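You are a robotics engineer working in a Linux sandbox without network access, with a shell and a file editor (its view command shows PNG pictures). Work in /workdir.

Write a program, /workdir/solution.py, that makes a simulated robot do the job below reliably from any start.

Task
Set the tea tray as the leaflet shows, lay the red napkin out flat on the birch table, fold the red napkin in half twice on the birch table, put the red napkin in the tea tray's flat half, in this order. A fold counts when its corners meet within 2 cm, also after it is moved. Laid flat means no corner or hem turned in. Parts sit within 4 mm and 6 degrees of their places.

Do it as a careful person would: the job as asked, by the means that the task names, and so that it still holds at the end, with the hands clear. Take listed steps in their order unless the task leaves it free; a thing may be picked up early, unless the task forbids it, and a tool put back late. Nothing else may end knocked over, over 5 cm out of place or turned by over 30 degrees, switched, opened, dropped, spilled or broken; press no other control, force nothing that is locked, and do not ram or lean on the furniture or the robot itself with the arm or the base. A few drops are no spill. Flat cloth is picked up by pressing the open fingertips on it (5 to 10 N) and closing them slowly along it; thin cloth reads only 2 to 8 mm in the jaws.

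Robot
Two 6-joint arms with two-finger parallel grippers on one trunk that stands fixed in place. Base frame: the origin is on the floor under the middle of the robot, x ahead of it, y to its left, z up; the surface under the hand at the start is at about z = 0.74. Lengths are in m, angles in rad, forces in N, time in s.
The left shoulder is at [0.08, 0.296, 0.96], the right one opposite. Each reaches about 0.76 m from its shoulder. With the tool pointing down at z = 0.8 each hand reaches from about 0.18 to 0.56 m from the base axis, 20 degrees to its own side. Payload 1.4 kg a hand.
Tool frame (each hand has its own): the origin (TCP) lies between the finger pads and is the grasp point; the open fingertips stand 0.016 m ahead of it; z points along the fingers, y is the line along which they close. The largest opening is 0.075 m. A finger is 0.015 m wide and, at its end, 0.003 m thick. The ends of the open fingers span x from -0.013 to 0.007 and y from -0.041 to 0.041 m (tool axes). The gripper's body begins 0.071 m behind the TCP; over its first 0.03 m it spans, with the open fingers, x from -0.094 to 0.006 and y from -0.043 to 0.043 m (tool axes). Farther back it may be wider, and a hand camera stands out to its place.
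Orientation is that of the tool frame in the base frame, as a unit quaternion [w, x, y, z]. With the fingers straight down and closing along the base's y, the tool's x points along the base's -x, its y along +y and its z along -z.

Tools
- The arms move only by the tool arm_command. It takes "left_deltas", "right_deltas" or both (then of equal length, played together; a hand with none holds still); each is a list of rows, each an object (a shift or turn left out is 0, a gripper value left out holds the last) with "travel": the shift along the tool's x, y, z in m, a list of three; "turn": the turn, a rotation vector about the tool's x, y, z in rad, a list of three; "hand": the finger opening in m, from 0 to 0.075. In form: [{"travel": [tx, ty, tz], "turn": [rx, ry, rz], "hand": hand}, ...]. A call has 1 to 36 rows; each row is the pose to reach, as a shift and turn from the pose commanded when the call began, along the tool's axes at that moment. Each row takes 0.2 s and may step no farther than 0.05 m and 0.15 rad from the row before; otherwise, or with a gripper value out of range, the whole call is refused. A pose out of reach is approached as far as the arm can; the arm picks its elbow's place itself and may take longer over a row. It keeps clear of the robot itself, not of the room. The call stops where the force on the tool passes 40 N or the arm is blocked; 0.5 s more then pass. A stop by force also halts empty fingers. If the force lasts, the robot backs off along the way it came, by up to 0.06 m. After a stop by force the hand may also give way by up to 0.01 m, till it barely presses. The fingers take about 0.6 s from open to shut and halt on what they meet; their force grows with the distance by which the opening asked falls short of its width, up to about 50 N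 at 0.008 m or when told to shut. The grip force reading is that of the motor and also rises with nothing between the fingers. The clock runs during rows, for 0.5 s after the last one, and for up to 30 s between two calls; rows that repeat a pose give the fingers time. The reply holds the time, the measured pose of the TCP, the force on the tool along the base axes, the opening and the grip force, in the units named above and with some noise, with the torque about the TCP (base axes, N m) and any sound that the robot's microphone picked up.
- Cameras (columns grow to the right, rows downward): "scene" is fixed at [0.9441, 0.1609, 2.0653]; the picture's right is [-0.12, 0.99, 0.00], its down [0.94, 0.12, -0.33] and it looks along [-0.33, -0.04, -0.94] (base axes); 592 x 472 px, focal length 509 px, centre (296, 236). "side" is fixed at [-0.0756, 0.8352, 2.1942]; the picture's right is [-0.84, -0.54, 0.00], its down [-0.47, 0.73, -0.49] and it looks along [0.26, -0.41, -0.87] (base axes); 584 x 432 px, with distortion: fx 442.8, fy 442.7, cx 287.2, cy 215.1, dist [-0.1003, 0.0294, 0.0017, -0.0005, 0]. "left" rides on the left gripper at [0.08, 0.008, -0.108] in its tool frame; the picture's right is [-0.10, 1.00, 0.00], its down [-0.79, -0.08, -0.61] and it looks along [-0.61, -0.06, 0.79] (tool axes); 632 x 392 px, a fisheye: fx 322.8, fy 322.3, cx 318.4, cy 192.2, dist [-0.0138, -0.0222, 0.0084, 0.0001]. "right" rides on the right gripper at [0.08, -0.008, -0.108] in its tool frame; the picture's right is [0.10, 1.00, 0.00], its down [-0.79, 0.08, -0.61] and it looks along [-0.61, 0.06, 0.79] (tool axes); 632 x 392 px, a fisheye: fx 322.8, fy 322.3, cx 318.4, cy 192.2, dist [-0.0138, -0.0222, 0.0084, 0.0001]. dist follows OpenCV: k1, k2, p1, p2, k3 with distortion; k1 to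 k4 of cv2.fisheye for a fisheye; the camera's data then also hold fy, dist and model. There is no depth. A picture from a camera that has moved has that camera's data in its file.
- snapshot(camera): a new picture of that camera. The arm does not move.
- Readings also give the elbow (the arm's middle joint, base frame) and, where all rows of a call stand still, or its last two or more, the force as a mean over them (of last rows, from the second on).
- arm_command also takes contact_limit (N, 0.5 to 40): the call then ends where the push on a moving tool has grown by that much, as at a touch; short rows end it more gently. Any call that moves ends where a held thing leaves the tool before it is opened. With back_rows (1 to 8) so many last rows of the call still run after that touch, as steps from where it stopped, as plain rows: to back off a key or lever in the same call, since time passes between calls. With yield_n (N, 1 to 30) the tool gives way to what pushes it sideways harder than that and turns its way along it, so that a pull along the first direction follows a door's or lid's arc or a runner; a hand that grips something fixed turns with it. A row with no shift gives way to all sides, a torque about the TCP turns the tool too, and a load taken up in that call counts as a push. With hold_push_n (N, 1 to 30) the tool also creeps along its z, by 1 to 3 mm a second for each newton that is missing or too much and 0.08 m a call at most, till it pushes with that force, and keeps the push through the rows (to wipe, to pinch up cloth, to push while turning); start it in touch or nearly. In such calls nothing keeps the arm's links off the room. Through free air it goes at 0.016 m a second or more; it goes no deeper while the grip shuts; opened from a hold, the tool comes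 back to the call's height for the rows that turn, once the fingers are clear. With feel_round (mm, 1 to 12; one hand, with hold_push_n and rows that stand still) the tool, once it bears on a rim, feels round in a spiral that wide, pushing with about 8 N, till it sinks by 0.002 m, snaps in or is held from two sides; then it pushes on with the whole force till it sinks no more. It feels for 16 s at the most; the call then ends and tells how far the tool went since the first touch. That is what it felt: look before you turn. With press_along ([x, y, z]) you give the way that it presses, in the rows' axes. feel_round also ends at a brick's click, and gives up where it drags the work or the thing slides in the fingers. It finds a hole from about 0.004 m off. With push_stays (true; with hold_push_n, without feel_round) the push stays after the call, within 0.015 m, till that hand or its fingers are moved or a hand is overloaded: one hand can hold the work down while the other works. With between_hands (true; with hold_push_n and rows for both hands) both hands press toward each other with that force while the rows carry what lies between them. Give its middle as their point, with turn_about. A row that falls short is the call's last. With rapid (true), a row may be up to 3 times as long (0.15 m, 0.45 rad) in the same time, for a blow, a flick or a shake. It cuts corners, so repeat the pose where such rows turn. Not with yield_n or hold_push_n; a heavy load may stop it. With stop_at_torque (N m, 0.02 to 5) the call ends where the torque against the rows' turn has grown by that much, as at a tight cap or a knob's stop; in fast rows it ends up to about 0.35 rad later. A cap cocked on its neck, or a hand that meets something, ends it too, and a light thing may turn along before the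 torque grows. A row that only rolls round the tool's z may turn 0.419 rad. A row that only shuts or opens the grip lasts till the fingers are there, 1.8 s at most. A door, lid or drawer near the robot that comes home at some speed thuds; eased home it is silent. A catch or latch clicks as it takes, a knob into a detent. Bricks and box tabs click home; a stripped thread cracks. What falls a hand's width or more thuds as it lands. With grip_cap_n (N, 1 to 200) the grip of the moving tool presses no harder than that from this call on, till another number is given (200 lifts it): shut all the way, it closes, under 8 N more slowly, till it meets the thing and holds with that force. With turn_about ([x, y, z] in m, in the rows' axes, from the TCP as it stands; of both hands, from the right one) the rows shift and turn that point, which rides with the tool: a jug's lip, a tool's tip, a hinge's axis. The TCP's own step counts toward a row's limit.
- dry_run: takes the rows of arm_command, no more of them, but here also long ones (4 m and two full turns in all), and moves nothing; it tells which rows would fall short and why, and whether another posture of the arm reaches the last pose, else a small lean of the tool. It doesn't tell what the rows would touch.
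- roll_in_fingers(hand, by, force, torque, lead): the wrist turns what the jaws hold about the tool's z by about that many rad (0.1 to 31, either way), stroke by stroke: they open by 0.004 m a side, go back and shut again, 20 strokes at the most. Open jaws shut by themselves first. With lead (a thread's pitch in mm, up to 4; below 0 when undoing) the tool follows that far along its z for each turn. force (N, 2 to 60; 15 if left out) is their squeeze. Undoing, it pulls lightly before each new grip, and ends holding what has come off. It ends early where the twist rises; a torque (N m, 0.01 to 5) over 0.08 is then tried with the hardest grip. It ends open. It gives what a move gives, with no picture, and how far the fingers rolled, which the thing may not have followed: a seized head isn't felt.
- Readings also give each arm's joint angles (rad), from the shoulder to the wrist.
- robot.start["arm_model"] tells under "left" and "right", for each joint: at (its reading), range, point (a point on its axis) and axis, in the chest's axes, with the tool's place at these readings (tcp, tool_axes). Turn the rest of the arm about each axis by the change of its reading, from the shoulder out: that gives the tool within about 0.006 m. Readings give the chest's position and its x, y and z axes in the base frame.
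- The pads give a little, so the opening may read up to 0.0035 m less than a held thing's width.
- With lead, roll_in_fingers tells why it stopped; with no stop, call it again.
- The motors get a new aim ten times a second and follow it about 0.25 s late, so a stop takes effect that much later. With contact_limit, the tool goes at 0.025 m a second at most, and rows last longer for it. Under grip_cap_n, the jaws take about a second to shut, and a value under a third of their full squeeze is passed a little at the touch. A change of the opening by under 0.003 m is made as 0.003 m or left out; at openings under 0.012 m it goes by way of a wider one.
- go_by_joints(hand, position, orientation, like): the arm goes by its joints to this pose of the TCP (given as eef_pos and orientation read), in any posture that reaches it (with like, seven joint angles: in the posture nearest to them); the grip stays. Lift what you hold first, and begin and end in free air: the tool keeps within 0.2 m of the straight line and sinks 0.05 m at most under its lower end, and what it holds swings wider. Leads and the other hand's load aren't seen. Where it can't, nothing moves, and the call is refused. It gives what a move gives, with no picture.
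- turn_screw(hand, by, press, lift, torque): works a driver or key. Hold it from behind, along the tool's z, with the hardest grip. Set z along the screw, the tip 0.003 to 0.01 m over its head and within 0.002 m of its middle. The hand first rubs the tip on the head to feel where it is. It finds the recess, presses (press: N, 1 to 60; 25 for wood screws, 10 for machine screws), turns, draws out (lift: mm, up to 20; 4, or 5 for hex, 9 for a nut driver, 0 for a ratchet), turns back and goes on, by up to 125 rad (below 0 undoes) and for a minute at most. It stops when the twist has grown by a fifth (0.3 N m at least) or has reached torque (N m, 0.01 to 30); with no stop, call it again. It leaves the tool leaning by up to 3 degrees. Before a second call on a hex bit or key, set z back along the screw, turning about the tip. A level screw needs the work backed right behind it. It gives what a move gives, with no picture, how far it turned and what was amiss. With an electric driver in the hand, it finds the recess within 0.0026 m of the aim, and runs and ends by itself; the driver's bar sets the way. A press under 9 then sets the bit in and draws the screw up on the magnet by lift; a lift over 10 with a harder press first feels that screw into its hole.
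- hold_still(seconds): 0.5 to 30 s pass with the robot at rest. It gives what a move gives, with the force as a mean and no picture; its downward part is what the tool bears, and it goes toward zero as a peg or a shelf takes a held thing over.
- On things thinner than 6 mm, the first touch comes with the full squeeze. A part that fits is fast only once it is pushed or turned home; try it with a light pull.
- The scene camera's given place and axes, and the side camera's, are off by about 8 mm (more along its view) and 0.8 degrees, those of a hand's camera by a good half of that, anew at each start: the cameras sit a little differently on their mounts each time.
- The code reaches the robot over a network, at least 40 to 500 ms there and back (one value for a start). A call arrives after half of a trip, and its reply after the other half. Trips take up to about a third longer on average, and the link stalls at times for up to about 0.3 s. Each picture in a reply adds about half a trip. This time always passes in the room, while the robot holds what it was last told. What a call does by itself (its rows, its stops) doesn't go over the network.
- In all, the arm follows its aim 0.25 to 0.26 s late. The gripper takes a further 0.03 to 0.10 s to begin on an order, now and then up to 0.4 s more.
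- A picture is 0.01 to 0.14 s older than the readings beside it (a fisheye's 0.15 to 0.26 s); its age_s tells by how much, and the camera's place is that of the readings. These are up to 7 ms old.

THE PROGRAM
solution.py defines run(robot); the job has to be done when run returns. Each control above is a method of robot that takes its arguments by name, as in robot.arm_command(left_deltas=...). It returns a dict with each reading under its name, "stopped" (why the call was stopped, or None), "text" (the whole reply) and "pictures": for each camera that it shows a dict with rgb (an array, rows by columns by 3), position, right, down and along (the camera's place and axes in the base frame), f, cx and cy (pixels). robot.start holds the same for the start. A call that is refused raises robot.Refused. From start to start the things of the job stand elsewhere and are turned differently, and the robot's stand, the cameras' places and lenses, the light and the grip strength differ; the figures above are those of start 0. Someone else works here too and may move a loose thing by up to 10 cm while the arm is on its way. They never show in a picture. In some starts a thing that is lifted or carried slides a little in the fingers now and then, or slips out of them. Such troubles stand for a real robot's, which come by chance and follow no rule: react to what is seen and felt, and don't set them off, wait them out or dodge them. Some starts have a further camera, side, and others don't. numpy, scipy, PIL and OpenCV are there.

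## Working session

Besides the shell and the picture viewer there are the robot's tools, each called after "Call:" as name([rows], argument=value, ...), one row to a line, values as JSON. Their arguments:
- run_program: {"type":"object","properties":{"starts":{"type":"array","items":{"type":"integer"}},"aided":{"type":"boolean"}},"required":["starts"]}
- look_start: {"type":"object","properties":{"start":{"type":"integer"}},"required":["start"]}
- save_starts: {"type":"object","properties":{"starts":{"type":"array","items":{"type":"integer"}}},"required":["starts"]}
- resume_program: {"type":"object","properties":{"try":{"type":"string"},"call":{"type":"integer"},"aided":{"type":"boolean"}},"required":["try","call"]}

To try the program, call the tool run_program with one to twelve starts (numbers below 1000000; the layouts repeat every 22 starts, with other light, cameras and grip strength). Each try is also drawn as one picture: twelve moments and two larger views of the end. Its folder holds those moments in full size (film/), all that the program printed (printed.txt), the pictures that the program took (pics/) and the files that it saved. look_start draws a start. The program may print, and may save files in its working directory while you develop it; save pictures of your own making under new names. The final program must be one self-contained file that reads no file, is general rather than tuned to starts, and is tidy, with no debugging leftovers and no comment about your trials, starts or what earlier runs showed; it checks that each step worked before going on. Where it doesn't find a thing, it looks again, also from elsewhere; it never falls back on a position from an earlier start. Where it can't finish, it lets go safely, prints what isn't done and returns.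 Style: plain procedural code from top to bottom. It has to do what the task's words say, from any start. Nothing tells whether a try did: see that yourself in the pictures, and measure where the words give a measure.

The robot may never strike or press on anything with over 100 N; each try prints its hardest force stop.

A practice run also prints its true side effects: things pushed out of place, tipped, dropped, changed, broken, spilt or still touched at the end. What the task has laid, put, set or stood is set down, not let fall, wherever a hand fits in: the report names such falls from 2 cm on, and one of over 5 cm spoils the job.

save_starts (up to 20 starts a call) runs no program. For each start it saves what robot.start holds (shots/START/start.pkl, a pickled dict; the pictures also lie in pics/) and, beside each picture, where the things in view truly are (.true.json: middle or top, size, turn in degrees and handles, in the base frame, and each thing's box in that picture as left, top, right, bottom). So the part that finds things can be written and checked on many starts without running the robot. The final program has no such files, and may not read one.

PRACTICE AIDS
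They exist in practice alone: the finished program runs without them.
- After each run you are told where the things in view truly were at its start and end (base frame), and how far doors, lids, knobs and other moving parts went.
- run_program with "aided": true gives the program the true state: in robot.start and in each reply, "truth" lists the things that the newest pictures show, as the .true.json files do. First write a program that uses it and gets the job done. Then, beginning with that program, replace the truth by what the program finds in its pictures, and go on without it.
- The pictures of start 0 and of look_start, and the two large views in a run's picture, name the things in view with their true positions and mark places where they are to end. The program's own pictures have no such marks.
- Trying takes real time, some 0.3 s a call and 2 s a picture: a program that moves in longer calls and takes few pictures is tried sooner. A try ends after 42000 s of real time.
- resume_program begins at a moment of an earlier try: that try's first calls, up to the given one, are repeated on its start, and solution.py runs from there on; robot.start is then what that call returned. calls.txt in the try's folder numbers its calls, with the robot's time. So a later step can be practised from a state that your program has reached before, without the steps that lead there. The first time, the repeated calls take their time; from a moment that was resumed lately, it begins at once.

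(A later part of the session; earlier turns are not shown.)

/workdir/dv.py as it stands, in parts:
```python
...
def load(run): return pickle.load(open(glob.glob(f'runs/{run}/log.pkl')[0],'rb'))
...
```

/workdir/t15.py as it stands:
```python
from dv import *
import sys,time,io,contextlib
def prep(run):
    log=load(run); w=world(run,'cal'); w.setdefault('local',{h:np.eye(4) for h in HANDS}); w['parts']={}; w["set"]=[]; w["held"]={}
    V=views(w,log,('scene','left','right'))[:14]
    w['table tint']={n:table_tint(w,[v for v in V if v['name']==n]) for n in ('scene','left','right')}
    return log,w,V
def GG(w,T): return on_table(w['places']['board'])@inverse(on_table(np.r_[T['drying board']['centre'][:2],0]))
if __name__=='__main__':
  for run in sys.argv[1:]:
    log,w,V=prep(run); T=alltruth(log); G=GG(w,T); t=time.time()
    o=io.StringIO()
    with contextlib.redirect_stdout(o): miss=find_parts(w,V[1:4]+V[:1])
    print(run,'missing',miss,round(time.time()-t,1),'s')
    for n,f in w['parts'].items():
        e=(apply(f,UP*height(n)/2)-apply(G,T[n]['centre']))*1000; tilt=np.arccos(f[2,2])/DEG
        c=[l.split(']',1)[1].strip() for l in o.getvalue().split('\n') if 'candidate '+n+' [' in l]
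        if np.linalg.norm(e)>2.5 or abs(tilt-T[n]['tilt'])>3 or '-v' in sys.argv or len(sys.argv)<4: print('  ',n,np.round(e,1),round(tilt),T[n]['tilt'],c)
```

```bash
cd /workdir && cat src/c_room.py src_dev.py build.py dv.py exp/p2.py
```

```text
# ---------------------------------------------------------------- table, drying board and tray

TABLE = np.array([0.4, 0.6])             # half sizes
BOARD = np.array([0.039, 0.2495])
TRAY = np.array([0.1094, 0.1854])
BOARD_TOP = 0.008
TRAY_FLOOR, TRAY_INSERT, TRAY_RIM = 0.005, 0.0143, 0.021
TRAY_INSIDE = np.array([0.104, 0.1798])
INSERT_EDGE = 0.0266                       # the flat half lies to the right of this line
RECESSES = {"mint tea tin": (0.0525, 0.1408, 0.0254), "sugar pot": (0.0524, 0.0613, 0.0224),
            "tea cup": (-0.0521, 0.1048, 0.0294)}
FURNITURE = ("table", "board", "tray")


def box_outline(half, height, eye, step, counts, inset):
    """The silhouette of a flat box: its foot on the sides that face the eye, its top on the others."""
    edges = []
    for axis in (0, 1):
        for side in (-1, 1):
            outward, along = side * np.eye(3)[axis], np.eye(3)[1 - axis] * (half[1 - axis] - inset)
            middle = outward * half[axis] + UP * (0 if side * eye[axis] > half[axis] else height)
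            edges.append(edge(middle - along, middle + along, outward, step, counts[axis]))
    return np.vstack(edges)


def furniture_outline(name, eye):
    """The outline of the table, board or tray in its own frame, for an eye given in that frame."""
    if name == "table":
        return box_outline(TABLE, 0, eye, -BRIGHTER, (50, 30), 0.02)
    if name == "board":
        return box_outline(BOARD, BOARD_TOP, eye, (0.3, 0.0, -1.0), (36, 8), 0.008)
    edges = [ring((x, y, TRAY_INSERT), radius, BRIGHTER) for x, y, radius in RECESSES.values()]
    edges.append(edge((-0.09, INSERT_EDGE, TRAY_INSERT), (0.09, INSERT_EDGE, TRAY_INSERT), (0, 1, 0), BRIGHTER))
    for side in (-1, 1):
        x, z = side * TRAY_INSIDE[0], TRAY_RIM if side * eye[0] > TRAY_INSIDE[0] else TRAY_INSERT
        edges.append(edge((x, 0.035, z), (x, 0.165, z), (-side, 0, 0), BRIGHTER, 16))
    y, z = TRAY_INSIDE[1], TRAY_RIM if eye[1] > TRAY_INSIDE[1] else TRAY_INSERT
    edges.append(edge((-0.09, y, z), (0.09, y, z), (0, -1, 0), BRIGHTER, 16))
    return np.vstack(edges + [box_outline(TRAY, TRAY_RIM, eye, BRIGHTER, (24, 14), 0.015)])


def room_outline(places, camera, names=FURNITURE):
    frames = {name: on_table(places[name]) for name in names}
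    return np.vstack([placed(frame, furniture_outline(name, apply(inverse(frame), camera[:3, 3])))
                      for name, frame in frames.items()])


def search_furniture(view, name, around, ranges, blur):
    """The best place (x, y, yaw) of the table, board or tray in a picture, among those round a given one."""
    best = (-np.inf, None)
    shifts = grid(*ranges[:2])
    for (yaw,) in grid(ranges[2]):
        place = np.add(around, (0, 0, yaw))
        outline = room_outline({name: place}, view["pose"], [name])[::2]
        scores = match_scores(view, outline, outline[:, :3] + np.c_[shifts, 0 * shifts[:, 0]][:, None], blur)
        if scores.max() > best[0]:
            best = (scores.max(), place + np.r_[shifts[scores.argmax()], 0])
    return best[1]


def fit_furniture(view, name, place):
    """Refine the place of the table, board or tray in one picture; also tells how well it fits."""
    def model(x):
        return view["pose"], room_outline({name: x}, view["pose"], [name]), []

    place, _, found = fit(place, np.array([0.02, 0.02, 0.1]), [(view, range(3), model)], (5, 4, 3, 2, 2))
    return place, agreement(found)[0]


def find_furniture(w, view, name):
    """Look for the table, board or tray anywhere before the robot."""
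    if name == "table":
        around, ranges = (0.65, 0.0, 0), ((0.3, 0.012), (0.4, 0.012), (9 * DEG, 1.5 * DEG))
    else:
        around = w["places"]["table"] + (-0.15, 0, 0)
        ranges = ((0.24, 0.008), (0.4, 0.008), (36 * DEG if name == "tray" else 12 * DEG, 3 * DEG))
    place = search_furniture(view, name, around, ranges, 2.0)
    place = search_furniture(view, name, place, ((0.012, 0.003), (0.012, 0.003), (3 * DEG, DEG)), 1.0)
    return fit_furniture(view, name, place)


# ---------------------------------------------------------------- calibration

def finger_outline(width):
    """The fingertips as their own camera sees them, in the tool frame."""
    back = np.linspace(0.05, 1, 14)
    z, edges = TIP - 0.036 * back, []
    for side in (-1, 1):
        outer = np.c_[0.007 + 0 * z, side * (width / 2 + 0.0014 + 0.0046 * back + 0.0027 * back ** 2), z]
        inner = np.c_[-0.0056 - 0.0262 * back, side * width / 2 + 0 * z, z]
        end = np.array([0.0047, side * (width / 2 + 0.001), TIP])
        edges += [outline_of(outer, unit(np.gradient(outer, axis=0)), (0, side, 0), BRIGHTER),
                  outline_of(inner, unit(np.gradient(inner, axis=0)), (0, -side, 0), BRIGHTER),
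                  edge(end - (0, 0.0004, 0), end + (0, 0.0004, 0), (0.8, 0, 0.6), BRIGHTER, 4)]
    return np.vstack(edges)


def finger_view(w, hand, views):
    """The mean of a hand's pictures, in which only its fingers stay sharp; sets the camera's seat by them."""
    view = dict(views[0], rgb=np.mean([v["rgb"] for v in views], 0), free=np.ones_like(views[0]["free"]), blurred={})
    outline, mount = finger_outline(view["openings"][hand]), w["mounts"][hand]
    shifts = grid((0.012, 0.001), (0.012, 0.001), (0.018, 0.002))
    scores = match_scores(view, outline, outline[:, :3] - (shifts @ mount[:3, :3].T)[:, None], 1.5, mount)
    w["errors"][hand][15:] = np.r_[shifts[scores.argmax()], 0, 0, 0]
    return view


def rough_turn(w, view):
    """The turn of a hand camera about its own place that best lays the room's outline on the picture."""
    camera = view["pose"]
    for limit, step, blur in ((9 * DEG, 1.5 * DEG, 5.0), (1.5 * DEG, 0.5 * DEG, 2.0)):
        outline = room_outline(w["places"], camera)[::2]
        turns = Rotation.from_rotvec(grid((limit, step), (limit, step), (limit, step))).as_matrix()
        candidates = (outline[:, :3] - camera[:3, 3]) @ turns + camera[:3, 3]
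        best = turns[match_scores(view, outline, candidates, blur, camera).argmax()]
        camera = pose(camera[:3, 3], best @ camera[:3, :3])
    return camera


def adjust(w, views, fingers, reaches):
    """Fit the arms' and cameras' errors and the furniture's places to all pictures at once."""
    blocks = {name: (w["places"][name], w["places"][name], np.array([0.05, 0.05, 0.1])) for name in FURNITURE}
    for name, errors in w["errors"].items():
        sigma = ARM_SIGMA if name in HANDS else np.r_[0.008, 0.008, 0.016, [0.014] * 3]
        blocks[name] = (errors, 0 * errors, sigma)
    ends = np.cumsum([len(block[0]) for block in blocks.values()])
    where = {name: np.arange(end - len(blocks[name][0]), end) for name, end in zip(blocks, ends)}

    def room_model(view):
        def model(x):
            camera = camera_pose(w, view, x[where[view["name"]]])
            return camera, room_outline({name: x[where[name]] for name in FURNITURE}, camera), []
        return view, np.r_[np.arange(9), where[view["name"]]], model

    def finger_model(view):
        hand = view["name"]
        outline = np.tile(finger_outline(view["openings"][hand]), (3, 1))
        return view, where[hand][15:], lambda x: (w["mounts"][hand] @ small_motion(x[where[hand][15:]]), outline, [])

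    x, expected, sigma = (np.concatenate(part) for part in zip(*blocks.values()))
    models = [room_model(view) for view in views] + [finger_model(view) for view in fingers]
    x, _, found = fit(x, sigma, models, reaches, expected)
    w["places"].update({name: x[where[name]] for name in FURNITURE})
    w["errors"].update({name: x[where[name]] for name in w["errors"]})
    for view in views:
        view["pose"] = camera_pose(w, view, w["errors"][view["name"]])
        view["free"] = free_area(w, view)
    return found


def first_errors(w, hand, views):
    """Start an arm's errors from the camera poses that its pictures suggest one by one."""
    seen = []
    for view in views:
        view["free"] = free_area(w, view)
        start = rough_turn(w, view)

        def model(x):
            return start @ small_motion(x), room_outline(w["places"], start), []

        x, covariance, found = fit(np.zeros(6), np.r_[[0.02] * 3, [0.05] * 3], [(view, range(6), model)],
                                   (12, 9, 7, 5, 4, 3, 2))
        if agreement(found)[0] > 0.45:
            seen.append((view, start @ small_motion(x), np.sqrt(np.diag(covariance)) + np.r_[[0.005] * 3, [0.01] * 3]))
    free = np.arange(15)

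    def misfit(x):
        errors = np.r_[x, w["errors"][hand][15:]]
        gaps = [(inverse(camera) @ camera_pose(w, view, errors), sigma) for view, camera, sigma in seen]
        return np.concatenate([x / ARM_SIGMA[free]] + [np.r_[gap[:3, 3], rotvec(gap[:3, :3])] / s for gap, s in gaps])

    w["errors"][hand][free] = least_squares(misfit, np.zeros(15), x_scale=ARM_SIGMA[free], loss="soft_l1").x


def table_tint(w, views):
    """The colour that one camera gives the table top."""
    spots = grid((0.36, 0.02), (0.56, 0.02), (0, 1))
    spots = apply(on_table(w["places"]["table"]), spots[spots[:, 0] < 0])
    seen = [(view, project(view, spots)) for view in views]
    colours = [sample(view["rgb"], pixels)[sample(view["free"], pixels) > 0.99] for view, pixels in seen]
    return np.median(chroma(np.vstack(colours)), 0).astype(np.float32)


def reachable_look(w, hand, position, azimuth, lean):
    """A pose to look from: the one asked for, leaned farther out and drawn in as the arm needs."""
    position = np.array(position, float)
    for _ in range(12):
        for extra in (0, 5 * DEG, 10 * DEG, 15 * DEG):
            target = pose(position, tool(azimuth, lean + extra))
            if joint_room(w, hand, target) > 0.08:
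                return target
        position[:2] -= 0.02 * unit(position[:2] - w["arms"][hand]["base"][:2])
    return target


def park(w, hands=HANDS):
    """Take hands up and out to their own sides."""
    routes = {}
    for hand in hands:
        side, here = 1 if hand == "left" else -1, aim(w, hand)
        high = shifted(here, UP * max(0, 0.92 - here[2, 3]))
        routes[hand] = [high, pose((0.22, side * 0.46, 1.0), tool(side * 45 * DEG, 0))]
    move_hands(w, routes, grips={hand: OPEN for hand in hands}, rest=1)


def calibration_poses(w):
    board, tray, table = (w["places"][name] for name in ("board", "tray", "table"))
    near, right = table[0] - TABLE[0], table[1] - TABLE[1]
    looks = {"left": [(board[0] - 0.04, board[1] + 0.17, 0.96, 15, -10), (board[0] - 0.04, board[1], 0.97, 0, -10),
                      (board[0] - 0.04, board[1] - 0.19, 0.96, -15, -10), (near + 0.15, board[1] - 0.25, 0.92, -60, 15),
                      (tray[0] - 0.08, tray[1] - 0.06, 0.9, 30, 10), (tray[0] - 0.02, tray[1] + 0.12, 0.88, 15, 30),
                      (tray[0] - 0.08, tray[1] + 0.22, 0.92, -35, 10)],
             "right": [(near + 0.1, board[1] - 0.35, 0.95, 60, 0), (near + 0.2, board[1] - 0.36, 0.89, 70, 25),
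                       (near + 0.1, board[1] - 0.42, 0.92, 15, -10), (near + 0.04, right + 0.16, 0.95, -40, -15),
                       (near + 0.2, right + 0.25, 0.9, 80, 15), (near + 0.03, right + 0.25, 0.98, 30, -10)]}
    return {hand: [reachable_look(w, hand, look[:3], look[3] * DEG, look[4] * DEG) for look in looks[hand]]
            for hand in HANDS}


def calibrate(w):
    """Find the furniture, and learn from it how the cameras and the arms differ from their readings."""
    park(w)
    for _ in range(3):
        fixed = [take(w, name) for name in w["fixed"]]
        w["places"] = {}
        for name in FURNITURE:
            w["places"][name], share = find_furniture(w, fixed[0], name)
            print(name, w["places"][name], share)  #DBG
        views, fingers = {}, []
        for hand, targets in calibration_poses(w).items():
            views[hand] = []
            for target in targets:
                move(w, hand, target, grip=OPEN, rest=2)
                views[hand].append(take(w, hand))
            park(w, [hand])
            fingers.append(finger_view(w, hand, views[hand]))
            first_errors(w, hand, views[hand])
        everything = fixed[:1] + views["left"] + views["right"]
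        for view in everything:
            view["pose"] = camera_pose(w, view, w["errors"][view["name"]])
        found = adjust(w, everything, fingers, (12, 9, 7, 5, 4, 3, 2, 2))
        shares = [agreement([one])[0] for one in found]
        print("calibration", np.round(shares, 2), w["places"], w["errors"])  #DBG
        if np.mean(shares) > 0.6 and min(shares[-2:]) > 0.5:
            views[fixed[0]["name"]] = fixed[:1]
            w["table tint"] = {name: table_tint(w, views[name]) for name in views}
            return views["left"][:3] + fixed[:1]
    raise RuntimeError("the table, the drying board and the tray could not be made out")


# ---- dev wrapper
import pickle, sys, os, traceback, time
np.set_printoptions(precision=4,suppress=True,linewidth=170)
class Logged:
    def __init__(s,robot): s.r=robot; s.start=robot.start; s.Refused=robot.Refused; s.log=[('start',{},dict(robot.start))]; s.truth={}; s.states={}; s.note(robot.start); s.t=0
    def note(s,r):
        for t in r.get('truth') or []: s.truth[t['name']]=t
        s.t=r.get('t',getattr(s,'t',0))
    def __getattr__(s,name):
        def call(**kw):
            r=getattr(s.r,name)(**kw); s.log.append((name,kw,r)); s.note(r)
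            x=[l[:230] for l in r['text'].split('\n') if not l.startswith(('left_','right_','chest','t:','left joints allow','right joints allow','taken','stops so far','head pan'))]
            if x: print('  !!',len(s.log)-1,r.get('t'),x[0][:32]+' (contact)' if 'changed by as much as was asked' in x[0] else x)
            return r
        return call
def checkpoint(w,tag):
    pickle.dump({k:v for k,v in w.items() if k!='robot'},open(f'w_{tag}.pkl','wb')); print('CHECKPOINT',tag,'call',len(w['robot'].log)-1,'t',w['robot'].t)
def remember(w):
    if hasattr(w['robot'],'states'): w['robot'].states[len(w['robot'].log)]=pickle.dumps({k:v for k,v in w.items() if k not in('robot','reading')})
def restore(robot,path):
    w=pickle.load(open(path,'rb')); w['robot']=robot; return w
def truth(w,name):
    t=getattr(w['robot'],'truth',{}).get(name)
    return t and ((t['centre'],t['tilt']) if name in PARTS else t)
def start_number(): return int(os.getcwd().split('start')[-1].split('_')[0])
_run=run
def run(robot):
    out=sys.stdout; sys.stdout=open('dbg.txt','w',buffering=1); robot=Logged(robot)
    try: _run(robot)
    except Exception: traceback.print_exc(file=sys.stdout); print('CRASH',traceback.format_exc()[-300:],file=out)
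    finally:
        for e in robot.log:
            for p in (e[2].get('pictures') or {}).values():
                if isinstance(p.get('rgb'),np.ndarray): p['jpg']=None
        pickle.dump(robot.log,open('log.pkl','wb')); pickle.dump(robot.states,open('states.pkl','wb')); sys.stdout=out
#!/usr/bin/env python3
import sys,glob
final='--final' in sys.argv; extra=[a for a in sys.argv[1:] if not a.startswith('--')]
s=''.join(open(f).read() for f in sorted(glob.glob('src/*.py')))
if final: s=''.join(l for l in s.splitlines(True) if not l.rstrip().endswith('#DBG')).rstrip()+'\n'
else:
    open('lib.py','w').write(s+'\ndef run(robot): pass\n'*('def run(' not in s)+open('src_dev.py').read())
    s+=''.join(open(f).read() for f in extra)+open('src_dev.py').read()
compile(s,'solution.py','exec')
if '--lib' not in sys.argv: open('solution.py','w').write(s)
import pickle,cv2,numpy as np,glob,json
from lib import *
from tl import sheet
np.set_printoptions(precision=4,suppress=True,linewidth=170)
def load(run): return pickle.load(open(glob.glob(f'runs/{run}/log.pkl')[0],'rb'))
def world(run,tag):
    return pickle.load(open(f'runs/{run}/w_{tag}.pkl','rb'))
class One:
    def __init__(s,r): s.r=r; s.log=[]
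    def snapshot(s,camera): return s.r
def view_at(w,log,i):
    j=max(k for k in range(i) if 'left_eef_pos' in log[k][2])
    w['reading']=log[j][2]; w['robot']=One(log[i][2])
    v=take(w,log[i][1]['camera']); v['call']=i; v['truth']={t['name']:t for t in log[i][2].get('truth') or []}
    return v
def views(w,log,names=None):
    return [view_at(w,log,i) for i,e in enumerate(log) if e[0]=='snapshot' and (names is None or e[1]['camera'] in names)]
def draw(view,outline,good=None,scale=2,camera=None,im=None,color=None):
    if im is None: im=cv2.resize(np.clip(view['rgb'],0,255).astype(np.uint8),None,fx=scale,fy=scale,interpolation=cv2.INTER_CUBIC)
    px=project(view,outline[:,:3],camera)
    for k,p in enumerate(px):
        if abs(p).max()<3000:
            c=color or ((0,255,0) if good is None or good[k] else (255,0,255))
            cv2.circle(im,tuple(np.round(((p+.5)*scale-.5)*16).astype(int)),16,c,-1,cv2.LINE_AA,4)
    return im
def alltruth(log):
    T={}
    for e in log:
        for t in e[2].get('truth') or []: T.setdefault(t['name'],t)
    return T
import io,contextlib
def quiet(f,*a,**k):
    o=io.StringIO()
    with contextlib.redirect_stdout(o): r=f(*a,**k)
    return r,o.getvalue()
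_L={}
def state(run,c):
    if run not in _L: _L[run]=load(run),pickle.load(open(f'runs/{run}/states.pkl','rb'))
    log,S=_L[run]; w=pickle.loads(S[c]); j=max(k for k in range(c) if 'left_eef_pos' in log[k][2]); w['reading']=log[j][2]; w['robot']=One(log[c][2])
    w['robot'].truth={t['name']:t for t in log[c][2].get('truth') or []}
    return w
def calls(run):
    if run not in _L: _L[run]=load(run),pickle.load(open(f'runs/{run}/states.pkl','rb'))
    return sorted(_L[run][1])
def overlay(w,v,name,frame=None,size=200,scale=2):
    f=w['parts'][name] if frame is None else frame
    o=part_outline(name,f,v['pose'][:3,3]); o=o[~hidden(o[:,:3],v['pose'][:3,3],drums_of({name:f}))]
    vv=dict(v,rgb=255*(v['rgb']/255)**.7); im=draw(vv,o,scale=scale,color=(255,0,255))
    c=project(v,apply(f,UP*height(name)/2))
    return cv2.getRectSubPix(im,(int(size*scale),int(size*scale)),tuple(float(a) for a in c*scale))
def run(robot):
    w=make_world(robot)
    views=calibrate(w)
    checkpoint(w,'cal')
    try: set_tray(w,views)
    except RuntimeError as e: print(e)
    park(w)
    checkpoint(w,'set')
```

View /workdir/v/a.png

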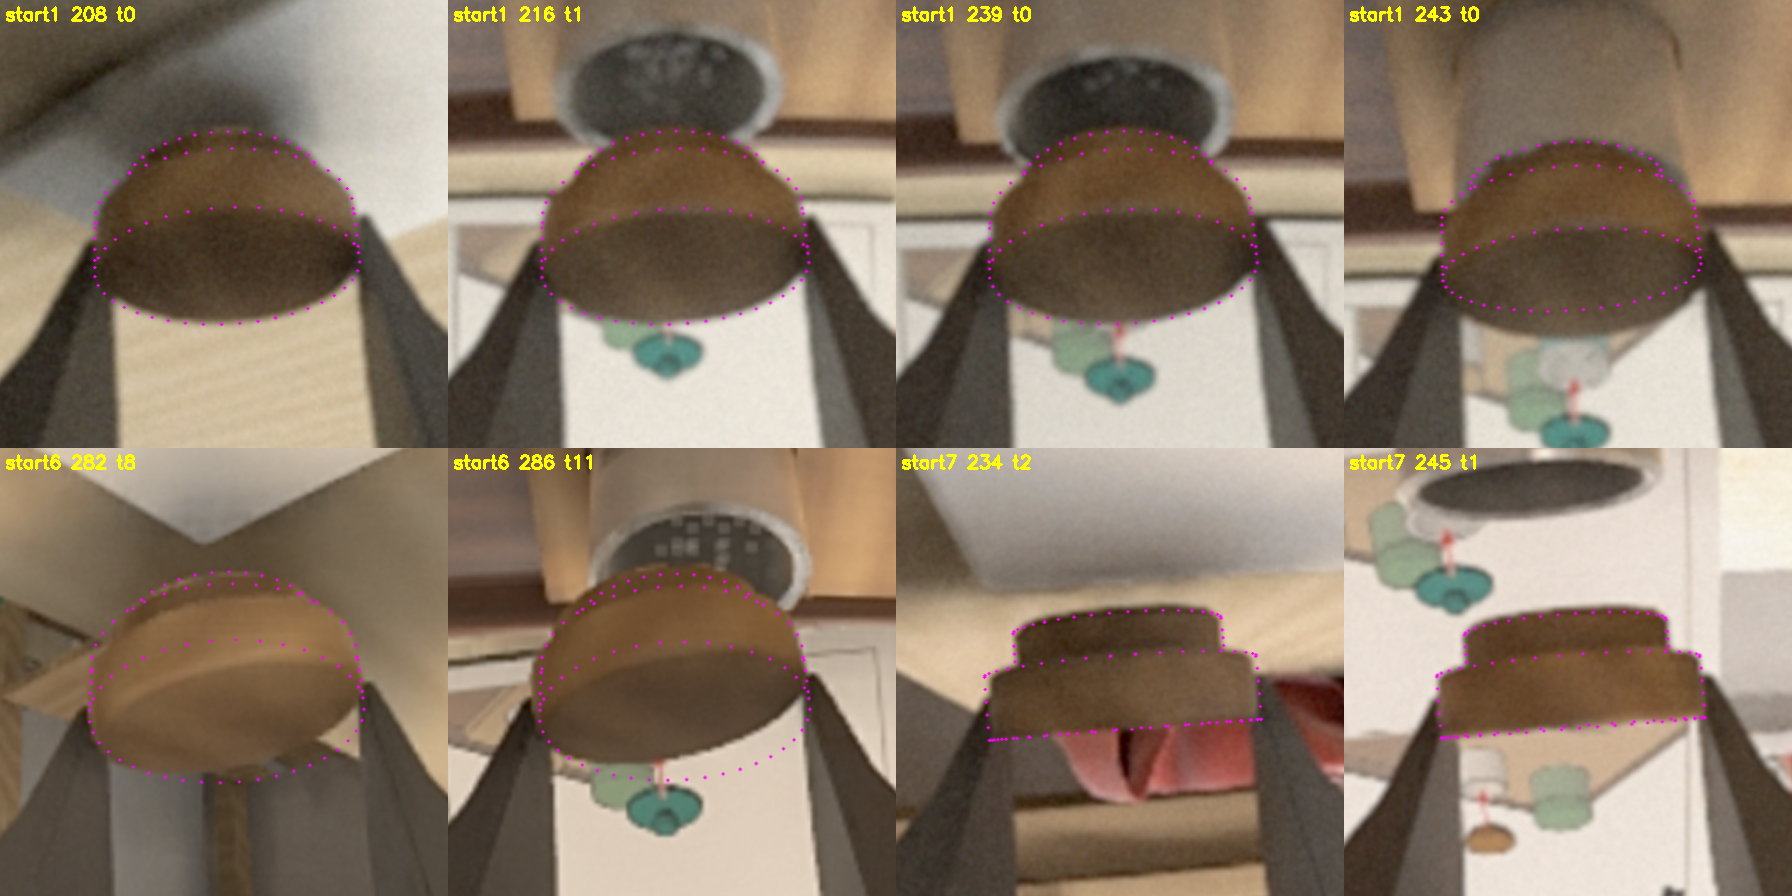

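```bash
cd /workdir && cat t22.py; cat t19.py; ls runs; grep -n "sugar pot lid" -A40 runs/012_start1/dbg.txt | grep -v candidate | head -70
```

```text
from dv import *
ims=[];L=[]
for run,k in (('012_start1',(0,2,7,8)),('012_start6',(0,1)),('012_start7',(0,3))):
    cs=[c for c in calls(run) if state(run,c)['held'].get('left',[0])[0]=='sugar pot lid']
    for c in [cs[i] for i in k]:
        w=state(run,c); v,_=quiet(look,w,'left'); quiet(see_held,w,v)
        ims.append(overlay(w,v,'sugar pot lid',size=160,scale=2.8)); L.append(f'{run[4:]} {c} t{truth(w,"sugar pot lid")[1]}')
sheet(ims,'a',4,1,L)
from t15 import *
import re
def held_looks(run):
    out=[];name=None;lean=0;holding=False
    for l in open(f'runs/{run}/dbg.txt'):
        m=re.match(r'  plan (.*) [-\d.]+ \[ *([-\d.]+)',l)
        if m: name,lean=m[1],float(m[2])*DEG
        if l.startswith('  gripped') or l.startswith('width'): holding=True
        if l.startswith('=='): holding=False
        m=re.match(r'  look (\d+)',l)
        if m and holding: out.append((int(m[1]),name,lean))
    return out
def quiet(f,*a):
    o=io.StringIO()
    with contextlib.redirect_stdout(o): r=f(*a)
    return r,o.getvalue()
def look_at(w,log,c,hand='left'):
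    j=max(k for k in range(c) if 'left_eef_pos' in log[k][2]); w['reading']=log[j][2]; w['robot']=One(log[c][2])
    return quiet(look,w,hand)[0]
def overlay(w,v,name,frame=None,box=(0,300,130,530),scale=1.5):
    f=w['parts'][name] if frame is None else frame
    o=part_outline(name,f,v['pose'][:3,3]); o=o[~hidden(o[:,:3],v['pose'][:3,3],drums_of({name:f}))]
    vv=dict(v,rgb=255*(v['rgb']/255)**.7); im=draw(vv,o,scale=scale,color=(255,0,255))
    return im[int(box[0]*scale):int(box[1]*scale),int(box[2]*scale):int(box[3]*scale)].copy()
if __name__=='__main__':
  ims=[];L=[]
  for run in sys.argv[1:]:
    log,w,V=prep(run)
    for c,name,lean in held_looks(run)[:14]:
        w['parts']={}; w['held']={'left':(name,inverse(grip_of(name,lean)))}
        v=look_at(w,log,c)
        if not holds(w,'left'): continue
        t=time.time(); ok,o=quiet(see_held,w,v); T={t['name']:t for t in log[c][2]['truth']}.get(name,{})
        print(run,c,name,round(lean/DEG),'tilt',round(np.arccos(w['parts'][name][2,2])/DEG,1),T.get('tilt'),[l.split(']',1)[1].split(']')[0].strip() for l in o.split('\n') if 'cand' in l],o.split('held')[-1].strip() if ok else '',round(time.time()-t,1))
        ims.append(overlay(w,v,name)); L.append(f'{run[4:]} {c}')
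  pickle.dump((ims,L),open('ims.pkl','wb'))
003_start0
004_start13
004_start3
004_start5
005_start13
005_start3
006_start3
007_start25
007_start3
007_start47
008_start0
008_start18
008_start2
008_start7
009_start0
009_start2
010_start1
010_start12
010_start15
010_start3
010_start4
010_start6
010_start7
010_start9
011_start1
011_start12
011_start6
011_start7
012_start1
012_start12
012_start6
012_start7
013_start1
013_start6
013_start7
15-== mint tea tin 64.0
16-  plan mint tea tin 1.03 [35. -8.]
17-  look 35 [  0.91 226.     0.65  60.  ] [-1.1 -3.9  0.9  8.7  0.1 -4.3  1.4  0.1  0.3]
19-    loose [0.4392 0.2474 0.7775] 0.5 0.89 ([0.441, 0.246, 0.778], 0)
20-  plan mint tea tin 1.03 [35. -8.]
21-    step {'left': [-0.1, -1.1, -0.3]}
22-  look 42 [  0.95 228.     0.59  51.  ] [-0.8 -4.2  1.5  8.6 -1.2 -4.   0.5  0.2 -0.3]
24-    loose [0.4401 0.2477 0.7772] 0.5 0.81 ([0.441, 0.246, 0.778], 0)
25-    step {'left': [0.3, 2.0, -0.6]}
26-  look 46 [  0.93 211.     0.54  45.  ] [-1.3 -4.2  2.   9.4 -3.  -3.3  0.3  0.3  0.8]
28-    loose [0.4402 0.2481 0.7776] 0.6 0.75 ([0.441, 0.246, 0.778], 0)
29-    step {'left': [0.7, -0.3, -0.3]}
30-  gripped 0.0475 ([0.442, 0.248, 0.778], 0)
31-  look 54 [  0.93 206.     0.65  55.  ] [-0.7 -4.8  1.6 11.3 -1.8 -2.   0.1  0.1 -0.1]
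36-    held [22.4 -0.1 39.3] [-33.2   0. ] 0.58
37-  look 58 [  1.   127.     0.44  17.  ] [-1.6  2.8  2.5 -2.   0.2 -1.2 -0.4 -0.   1.3]
41-    held [23.  -0.5 38.3] [-33.2   0. ] 0.68
42-  over [ 4.9 -1.7 49. ] 1.2 ([0.654, 0.466, 0.824], 2)
43-    step {'left': [-3.9, -1.3, -0.3]}
44-  look 62 [  1.   115.     0.37  16.  ] [-2.6  3.   2.4 -1.5 -1.2 -0.9 -0.4  0.1  1.2]
48-    held [23.1 -0.4 38.3] [-33.3   0.1] 0.5
49-  over [-3.6 -2.6 25.9] 0.9 ([0.646, 0.465, 0.801], 0)
50-    step {'left': [-0.4, 0.3, -1.9]}
51-  look 66 [  0.96 108.     0.41  18.  ] [-2.5  2.3  2.  -0.3 -0.6 -1.3 -0.4  0.1  1.3]
--
230:== sugar pot lid 283.8
231:  plan sugar pot lid 0.68 [ 30. -32.]
232-  look 189 [ 0.78 28.    0.67 60.  ] [-0.9 -2.  -0.3  7.4 -3.  -4.5  0.3 -0.6  1. ]
234-    loose [0.3904 0.0892 0.7572] 0.1 0.7 ([0.392, 0.089, 0.757], 0)
235:  plan sugar pot lid 0.73 [ 30. -33.]
236-    step {'left': [1.3, 1.7, -0.5]}
237-  look 196 [ 0.72 26.    0.67 54.  ] [-0.4 -1.9  0.7 11.2  1.4 -4.4  0.1 -0.3 -0. ]
239-    loose [0.391  0.0885 0.7568] 0.0 0.62 ([0.392, 0.089, 0.757], 0)
240-    step {'left': [0.5, -0.9, -0.2]}
241-  look 200 [ 0.68 23.    0.56 43.  ] [ 0.4 -2.4  1.  10.1  2.4 -2.6  0.1  0.  -0.5]
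243-    loose [0.3916 0.0887 0.7563] 0.1 0.59 ([0.392, 0.089, 0.757], 0)
244-    step {'left': [0.1, -0.2, 0.7]}
245-  gripped 0.0414 ([0.391, 0.088, 0.757], 0)
246-  look 208 [ 0.76 26.    0.51 39.  ] [-0.9 -3.1  0.9 11.3 -2.  -1.3  0.1  0.1 -0.2]
250-    held [ 8.4  0.3 25. ] [-29.2  -0. ] 0.67
251-  look 212 [  0.82 221.     0.66  35.  ] [-1.4  1.5  0.9  0.6  3.7 -1.9 -0.2  0.1 -0.3]
256-    held [ 9.4 -0.1 23.6] [-29.8  -0. ] 0.52
257-  over [ 1.6 -1.5 37.5] 0.8 ([0.65, 0.387, 0.828], 1)
258-    step {'left': [-1.9, -0.3, 1.9]}
259-  look 216 [  0.84 210.     0.45  23.  ] [-0.8  1.9  0.4 -1.6  2.3 -2.1 -0.1  0.  -0.2]
264-    held [10.  -0.3 23.9] [-29.6   0. ] 0.64
265-  over [-2.6 -0.4 27.1] 0.6 ([0.646, 0.388, 0.817], 1)
266-    step {'left': [-1.5, 0.1, -1.2]}
267-  look 220 [  0.81 195.     0.47  24.  ] [-0.9  2.2  0.7 -0.4  3.4 -2.4 -0.2  0.1 -0.5]
271-    held [10.  -0.5 23.4] [-30.3   0. ] 0.52
272-  over [-1.4 -0.2 18.2] 1.0 ([0.647, 0.388, 0.808], 1)
273-    step {'left': [-0.7, -0.3, -4.2]}
274-  look 224 [  0.76 172.     0.51  26.  ] [-1.2  1.3  1.3  1.   4.2 -4.5 -0.2  0.2 -1.8]
279-    held [ 9.8 -0.3 24.1] [-29.5   0.1] 0.58
280-  over [-0.1 -0.3  9. ] 0.7 ([0.648, 0.388, 0.799], 1)
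281-  !! 225 344.8 stopped in row 3 (left hand): th (contact)
282-    step {'left': [6.1, 0.6, 12.3]}
283-  down 10.4 [-6.6, -0.8, 0.1]
284-  look 231 [  0.85 224.     0.54  29.  ] [-1.3  1.3  1.1  3.1  3.7 -1.3 -0.2  0.1 -0.7]
288-    held [ 9.  -0.5 25.3] [-28.6   0. ] 0.52
289-  over [ 8.9  0.6 36.9] 2.6 ([0.655, 0.389, 0.828], 3)
290-    step {'left': [0.6, 0.0, 5.6]}
291-  look 235 [  0.8  214.     0.42  22.  ] [-1.6  2.8  0.1  0.6  2.  -0.  -0.1  0.2  0.1]
296-    held [ 9.4 -0.5 24.6] [-28.3   0.1] 0.57
297-  over [ 0.2 -0.7 33.1] 1.2 ([0.648, 0.388, 0.824], 1)
298-    step {'left': [0.4, 1.5, -0.1]}
299-  look 239 [  0.77 188.     0.57  29.  ] [-2.6  2.9  0.2 -3.2  0.7  0.  -0.2  0.2 -0.2]
304-    held [10.3 -0.6 23.4] [-30.   0.] 0.55
305-  over [-0.1 -0.2 19.9] 1.6 ([0.649, 0.388, 0.81], 0)
306-    step {'left': [-4.7, -1.3, -5.6]}
```

```bash
cd /workdir && cat t15.py | head -30; python3 - <<'E'
import json,glob
f=sorted(glob.glob('shots/6/pics/*scene*.true.json'))[0]
d=json.load(open(f)); 
for t in (d if isinstance(d,list) else d['things']): print({k:v for k,v in t.items() if k!='box'})
E
grep -v candidate runs/012_start6/dbg.txt | grep -n "plan\|==\|!!\|SET\|held\|gripped" | sed -n '45,90p' | cut -c1-200
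```

```text
from dv import *
import sys,time,io,contextlib
def prep(run):
    log=load(run); w=world(run,'cal'); w.setdefault('local',{h:np.eye(4) for h in HANDS}); w['parts']={}; w["set"]=[]; w["held"]={}
    V=views(w,log,('scene','left','right'))[:14]
    w['table tint']={n:table_tint(w,[v for v in V if v['name']==n]) for n in ('scene','left','right')}
    return log,w,V
def GG(w,T): return on_table(w['places']['board'])@inverse(on_table(np.r_[T['drying board']['centre'][:2],0]))
if __name__=='__main__':
  for run in sys.argv[1:]:
    log,w,V=prep(run); T=alltruth(log); G=GG(w,T); t=time.time()
    o=io.StringIO()
    with contextlib.redirect_stdout(o): miss=find_parts(w,V[1:4]+V[:1])
    print(run,'missing',miss,round(time.time()-t,1),'s')
    for n,f in w['parts'].items():
        e=(apply(f,UP*height(n)/2)-apply(G,T[n]['centre']))*1000; tilt=np.arccos(f[2,2])/DEG
        c=[l.split(']',1)[1].strip() for l in o.getvalue().split('\n') if 'candidate '+n+' [' in l]
        if np.linalg.norm(e)>2.5 or abs(tilt-T[n]['tilt'])>3 or '-v' in sys.argv or len(sys.argv)<4: print('  ',n,np.round(e,1),round(tilt),T[n]['tilt'],c)
{'name': 'wooden tea tray', 'centre': [0.61, 0.33, 0.751], 'size': [0.37, 0.22, 0.022], 'yaw': -90.0, 'tilt': 0, 'foot_top_z': [0.74, 0.762]}
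{'name': 'tea cup', 'centre': [0.418, 0.569, 0.784], 'size': [0.056, 0.056, 0.072], 'yaw': 83.0, 'tilt': 0, 'foot_top_z': [0.748, 0.82]}
{'name': 'mint tea tin', 'centre': [0.469, 0.303, 0.775], 'size': [0.049, 0.049, 0.06], 'yaw': 174.0, 'tilt': 15, 'foot_top_z': [0.739, 0.811]}
{'name': 'sugar pot', 'centre': [0.415, 0.204, 0.77], 'size': [0.042, 0.042, 0.044], 'yaw': -90.0, 'tilt': 0, 'foot_top_z': [0.748, 0.792]}
{'name': 'tea infuser', 'centre': [0.383, 0.462, 0.775], 'size': [0.058, 0.058, 0.054], 'yaw': -169.0, 'tilt': 0, 'foot_top_z': [0.748, 0.802]}
{'name': 'cup lid', 'centre': [0.362, 0.288, 0.76], 'size': [0.058, 0.058, 0.03], 'yaw': -29.0, 'tilt': 16, 'foot_top_z': [0.734, 0.785]}
{'name': 'sugar pot lid', 'centre': [0.367, 0.085, 0.754], 'size': [0.043, 0.043, 0.018], 'yaw': -91.0, 'tilt': 22, 'foot_top_z': [0.735, 0.773]}
{'name': 'red napkin', 'centre': [0.483, -0.254, 0.759], 'corners': [[0.4, -0.351, 0.749], [0.498, -0.401, 0.766], [0.546, -0.15, 0.754], [0.389, -0.182, 0.741]], 'top_z': 0.795, 'own_corners': [[0.546, -0.15, 0.754], [0.512, -0.265, 0.741], [0.498, -0.401, 0.766], [0.389, -0.182, 0.741]], 'lies_open': 0.32}
{'name': 'birch table', 'top': [0.73, 0.17, 0.74], 'size': [1.18, 0.78], 'yaw': -90.0}
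{'name': "tea tray's flat half", 'top': [0.61, 0.254, 0.745], 'size': [0.2, 0.204], 'yaw': -90.0}
{'name': 'drying board', 'centre': [0.415, 0.34, 0.744], 'size': [0.5, 0.08, 0.008], 'yaw': -90.0, 'tilt': 0, 'foot_top_z': [0.74, 0.748]}
164:    held [18.3 -0.  38. ] [-27.7   0.1] 0.79
166:  !! 229 342.5 ['left hand out of reach, approached as far as the arm can: row 1 (row 1: the arm is stretched; short by 0.006 m and 0.0 rad)']
169:    held [18.4 -0.1 38.1] [-27.6   0. ] 0.81
173:    held [18.4  0.  38.1] [-27.6   0.1] 0.86
177:    held [18.4 -0.1 38.1] [-27.5   0.1] 0.85
181:  !! 244 361.0 ['left hand out of reach, approached as far as the arm can: row 3 (row 3: the arm is stretched; short by 0.008 m and 0.0 rad)']
184:  SET ([0.663, 0.391, 0.767], 0)
185:== sugar pot lid 363.5
186:  plan sugar pot lid 0.63 [  35. -125.]
187:  !! 248 367.9 ["left hand out of reach, approached as far as the arm can: row 5 (row 5: the arm can't take that pose from this posture; short by 0.02 m and 0.0 rad)"]
189:== sugar pot lid 370.4
193:== sugar pot lid 383.7
194:  plan sugar pot lid 0.59 [  35. -125.]
197:  plan sugar pot lid 0.33 [  35. -125.]
205:  gripped 0.0421 ([0.37, 0.083, 0.754], 22)
207:    held [ 9.2  0.3 26.3] [-26.1   0. ] 0.45
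208:  !! 283 430.8 ['left hand out of reach, approached as far as the arm can: row 21 (row 21: the arm is stretched; short by 0.007 m and 0.035 rad)']
211:  !! 287 435.8 ['left hand out of reach, approached as far as the arm can: row 2 (row 2: the arm is stretched; short by 0.007 m and 0.017 rad)']
215:  !! 290 439.5 ['left hand out of reach, approached as far as the arm can: row 2 (row 2: the arm is stretched; short by 0.008 m and 0.017 rad)']
218:    held [10.1  0.4 26.2] [-21.    0.1] 0.46
220:  !! 293 443.0 ['left hand out of reach, approached as far as the arm can: row 1 (row 1: the arm is stretched; short by 0.003 m and 0.017 rad)']
223:    held [10.   0.5 25.6] [-20.2   0.1] 0.46
225:  !! 296 446.6 ['left hand out of reach, approached as far as the arm can: row 2 (row 2: the arm is stretched; short by 0.007 m and 0.052 rad)']
229:  !! 300 451.3 ['left hand out of reach, approached as far as the arm can: row 1 (row 1: the arm is stretched; short by 0.003 m and 0.017 rad)']
232:    held [11.6  0.3 23.8] [-22.4   0.1] 0.46
234:  !! 303 454.9 ['left hand out of reach, approached as far as the arm can: row 2 (row 2: the arm is stretched; short by 0.008 m and 0.017 rad)']
237:  !! 306 458.8 ["left hand out of reach, approached as far as the arm can: row 3 (row 3: the arm can't take that pose from this posture; short by 0.006 m and 0.0 rad)"]
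239:    held [12.   0.2 23.7] [-22.8   0.1] 0.49
241:  !! 310 463.7 ['left hand out of reach, approached as far as the arm can: row 2 (row 2: the arm is stretched; short by 0.009 m and 0.035 rad)']
245:  !! 313 467.2 ['left hand out of reach, approached as far as the arm can: row 1 (row 1: the arm is stretched; short by 0.004 m and 0.0 rad)']
249:  !! 316 470.9 ['left hand out of reach, approached as far as the arm can: row 2 (row 2: the arm is stretched; short by 0.009 m and 0.017 rad)']
252:    held [ 9.5  0.1 23.9] [-18.2   0.1] 0.47
254:  !! 319 474.3 ["left hand out of reach, approached as far as the arm can: row 1 (row 1: the arm can't take that pose from this posture; short by 0.003 m and 0.017 rad)"]
257:    held [ 9.   0.  24.2] [-15.8   0.1] 0.48
259:  !! 323 479.3 ['left hand out of reach, approached as far as the arm can: row 2 (row 2: the arm is stretched; short by 0.008 m and 0.052 rad)']
262:    held [ 8.3  0.5 24.5] [-14.    0.2] 0.45
264:  !! 327 484.0 ['left hand out of reach, approached as far as the arm can: row 1 (row 1: the arm is stretched; short by 0.003 m and 0.017 rad)']
268:    held [ 9.   0.4 24.2] [-15.8   0.2] 0.48
270:  !! 334 492.2 ["left hand out of reach, approached as far as the arm can: row 1 (row 1: the arm can't take that pose from this posture; short by 0.003 m and 0.017 rad)"]
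273:    held [ 9.3  0.4 24.1] [-16.2   0.2] 0.47
275:  !! 337 495.6 ["left hand out of reach, approached as far as the arm can: row 1 (row 1: the arm can't take that pose from this posture; short by 0.003 m and 0.017 rad)"]
279:  !! 340 499.1 ["left hand out of reach, approached as far as the arm can: row 1 (row 1: the arm can't take that pose from this posture; short by 0.003 m and 0.017 rad)"]
282:    held [ 9.3  0.6 24.2] [-16.8   0.2] 0.5
284:  !! 345 505.3 ["left hand out of reach, approached as far as the arm can: row 2 (row 2: the arm can't take that pose from this posture; short by 0.009 m and 0.052 rad)"]
287:    held [10.   0.4 24.4] [-17.8   0.2] 0.46
289:  !! 348 508.8 ["left hand out of reach, approached as far as the arm can: row 2 (row 2: the arm can't take that pose from this posture; short by 0.01 m and 0.035 rad)"]
```

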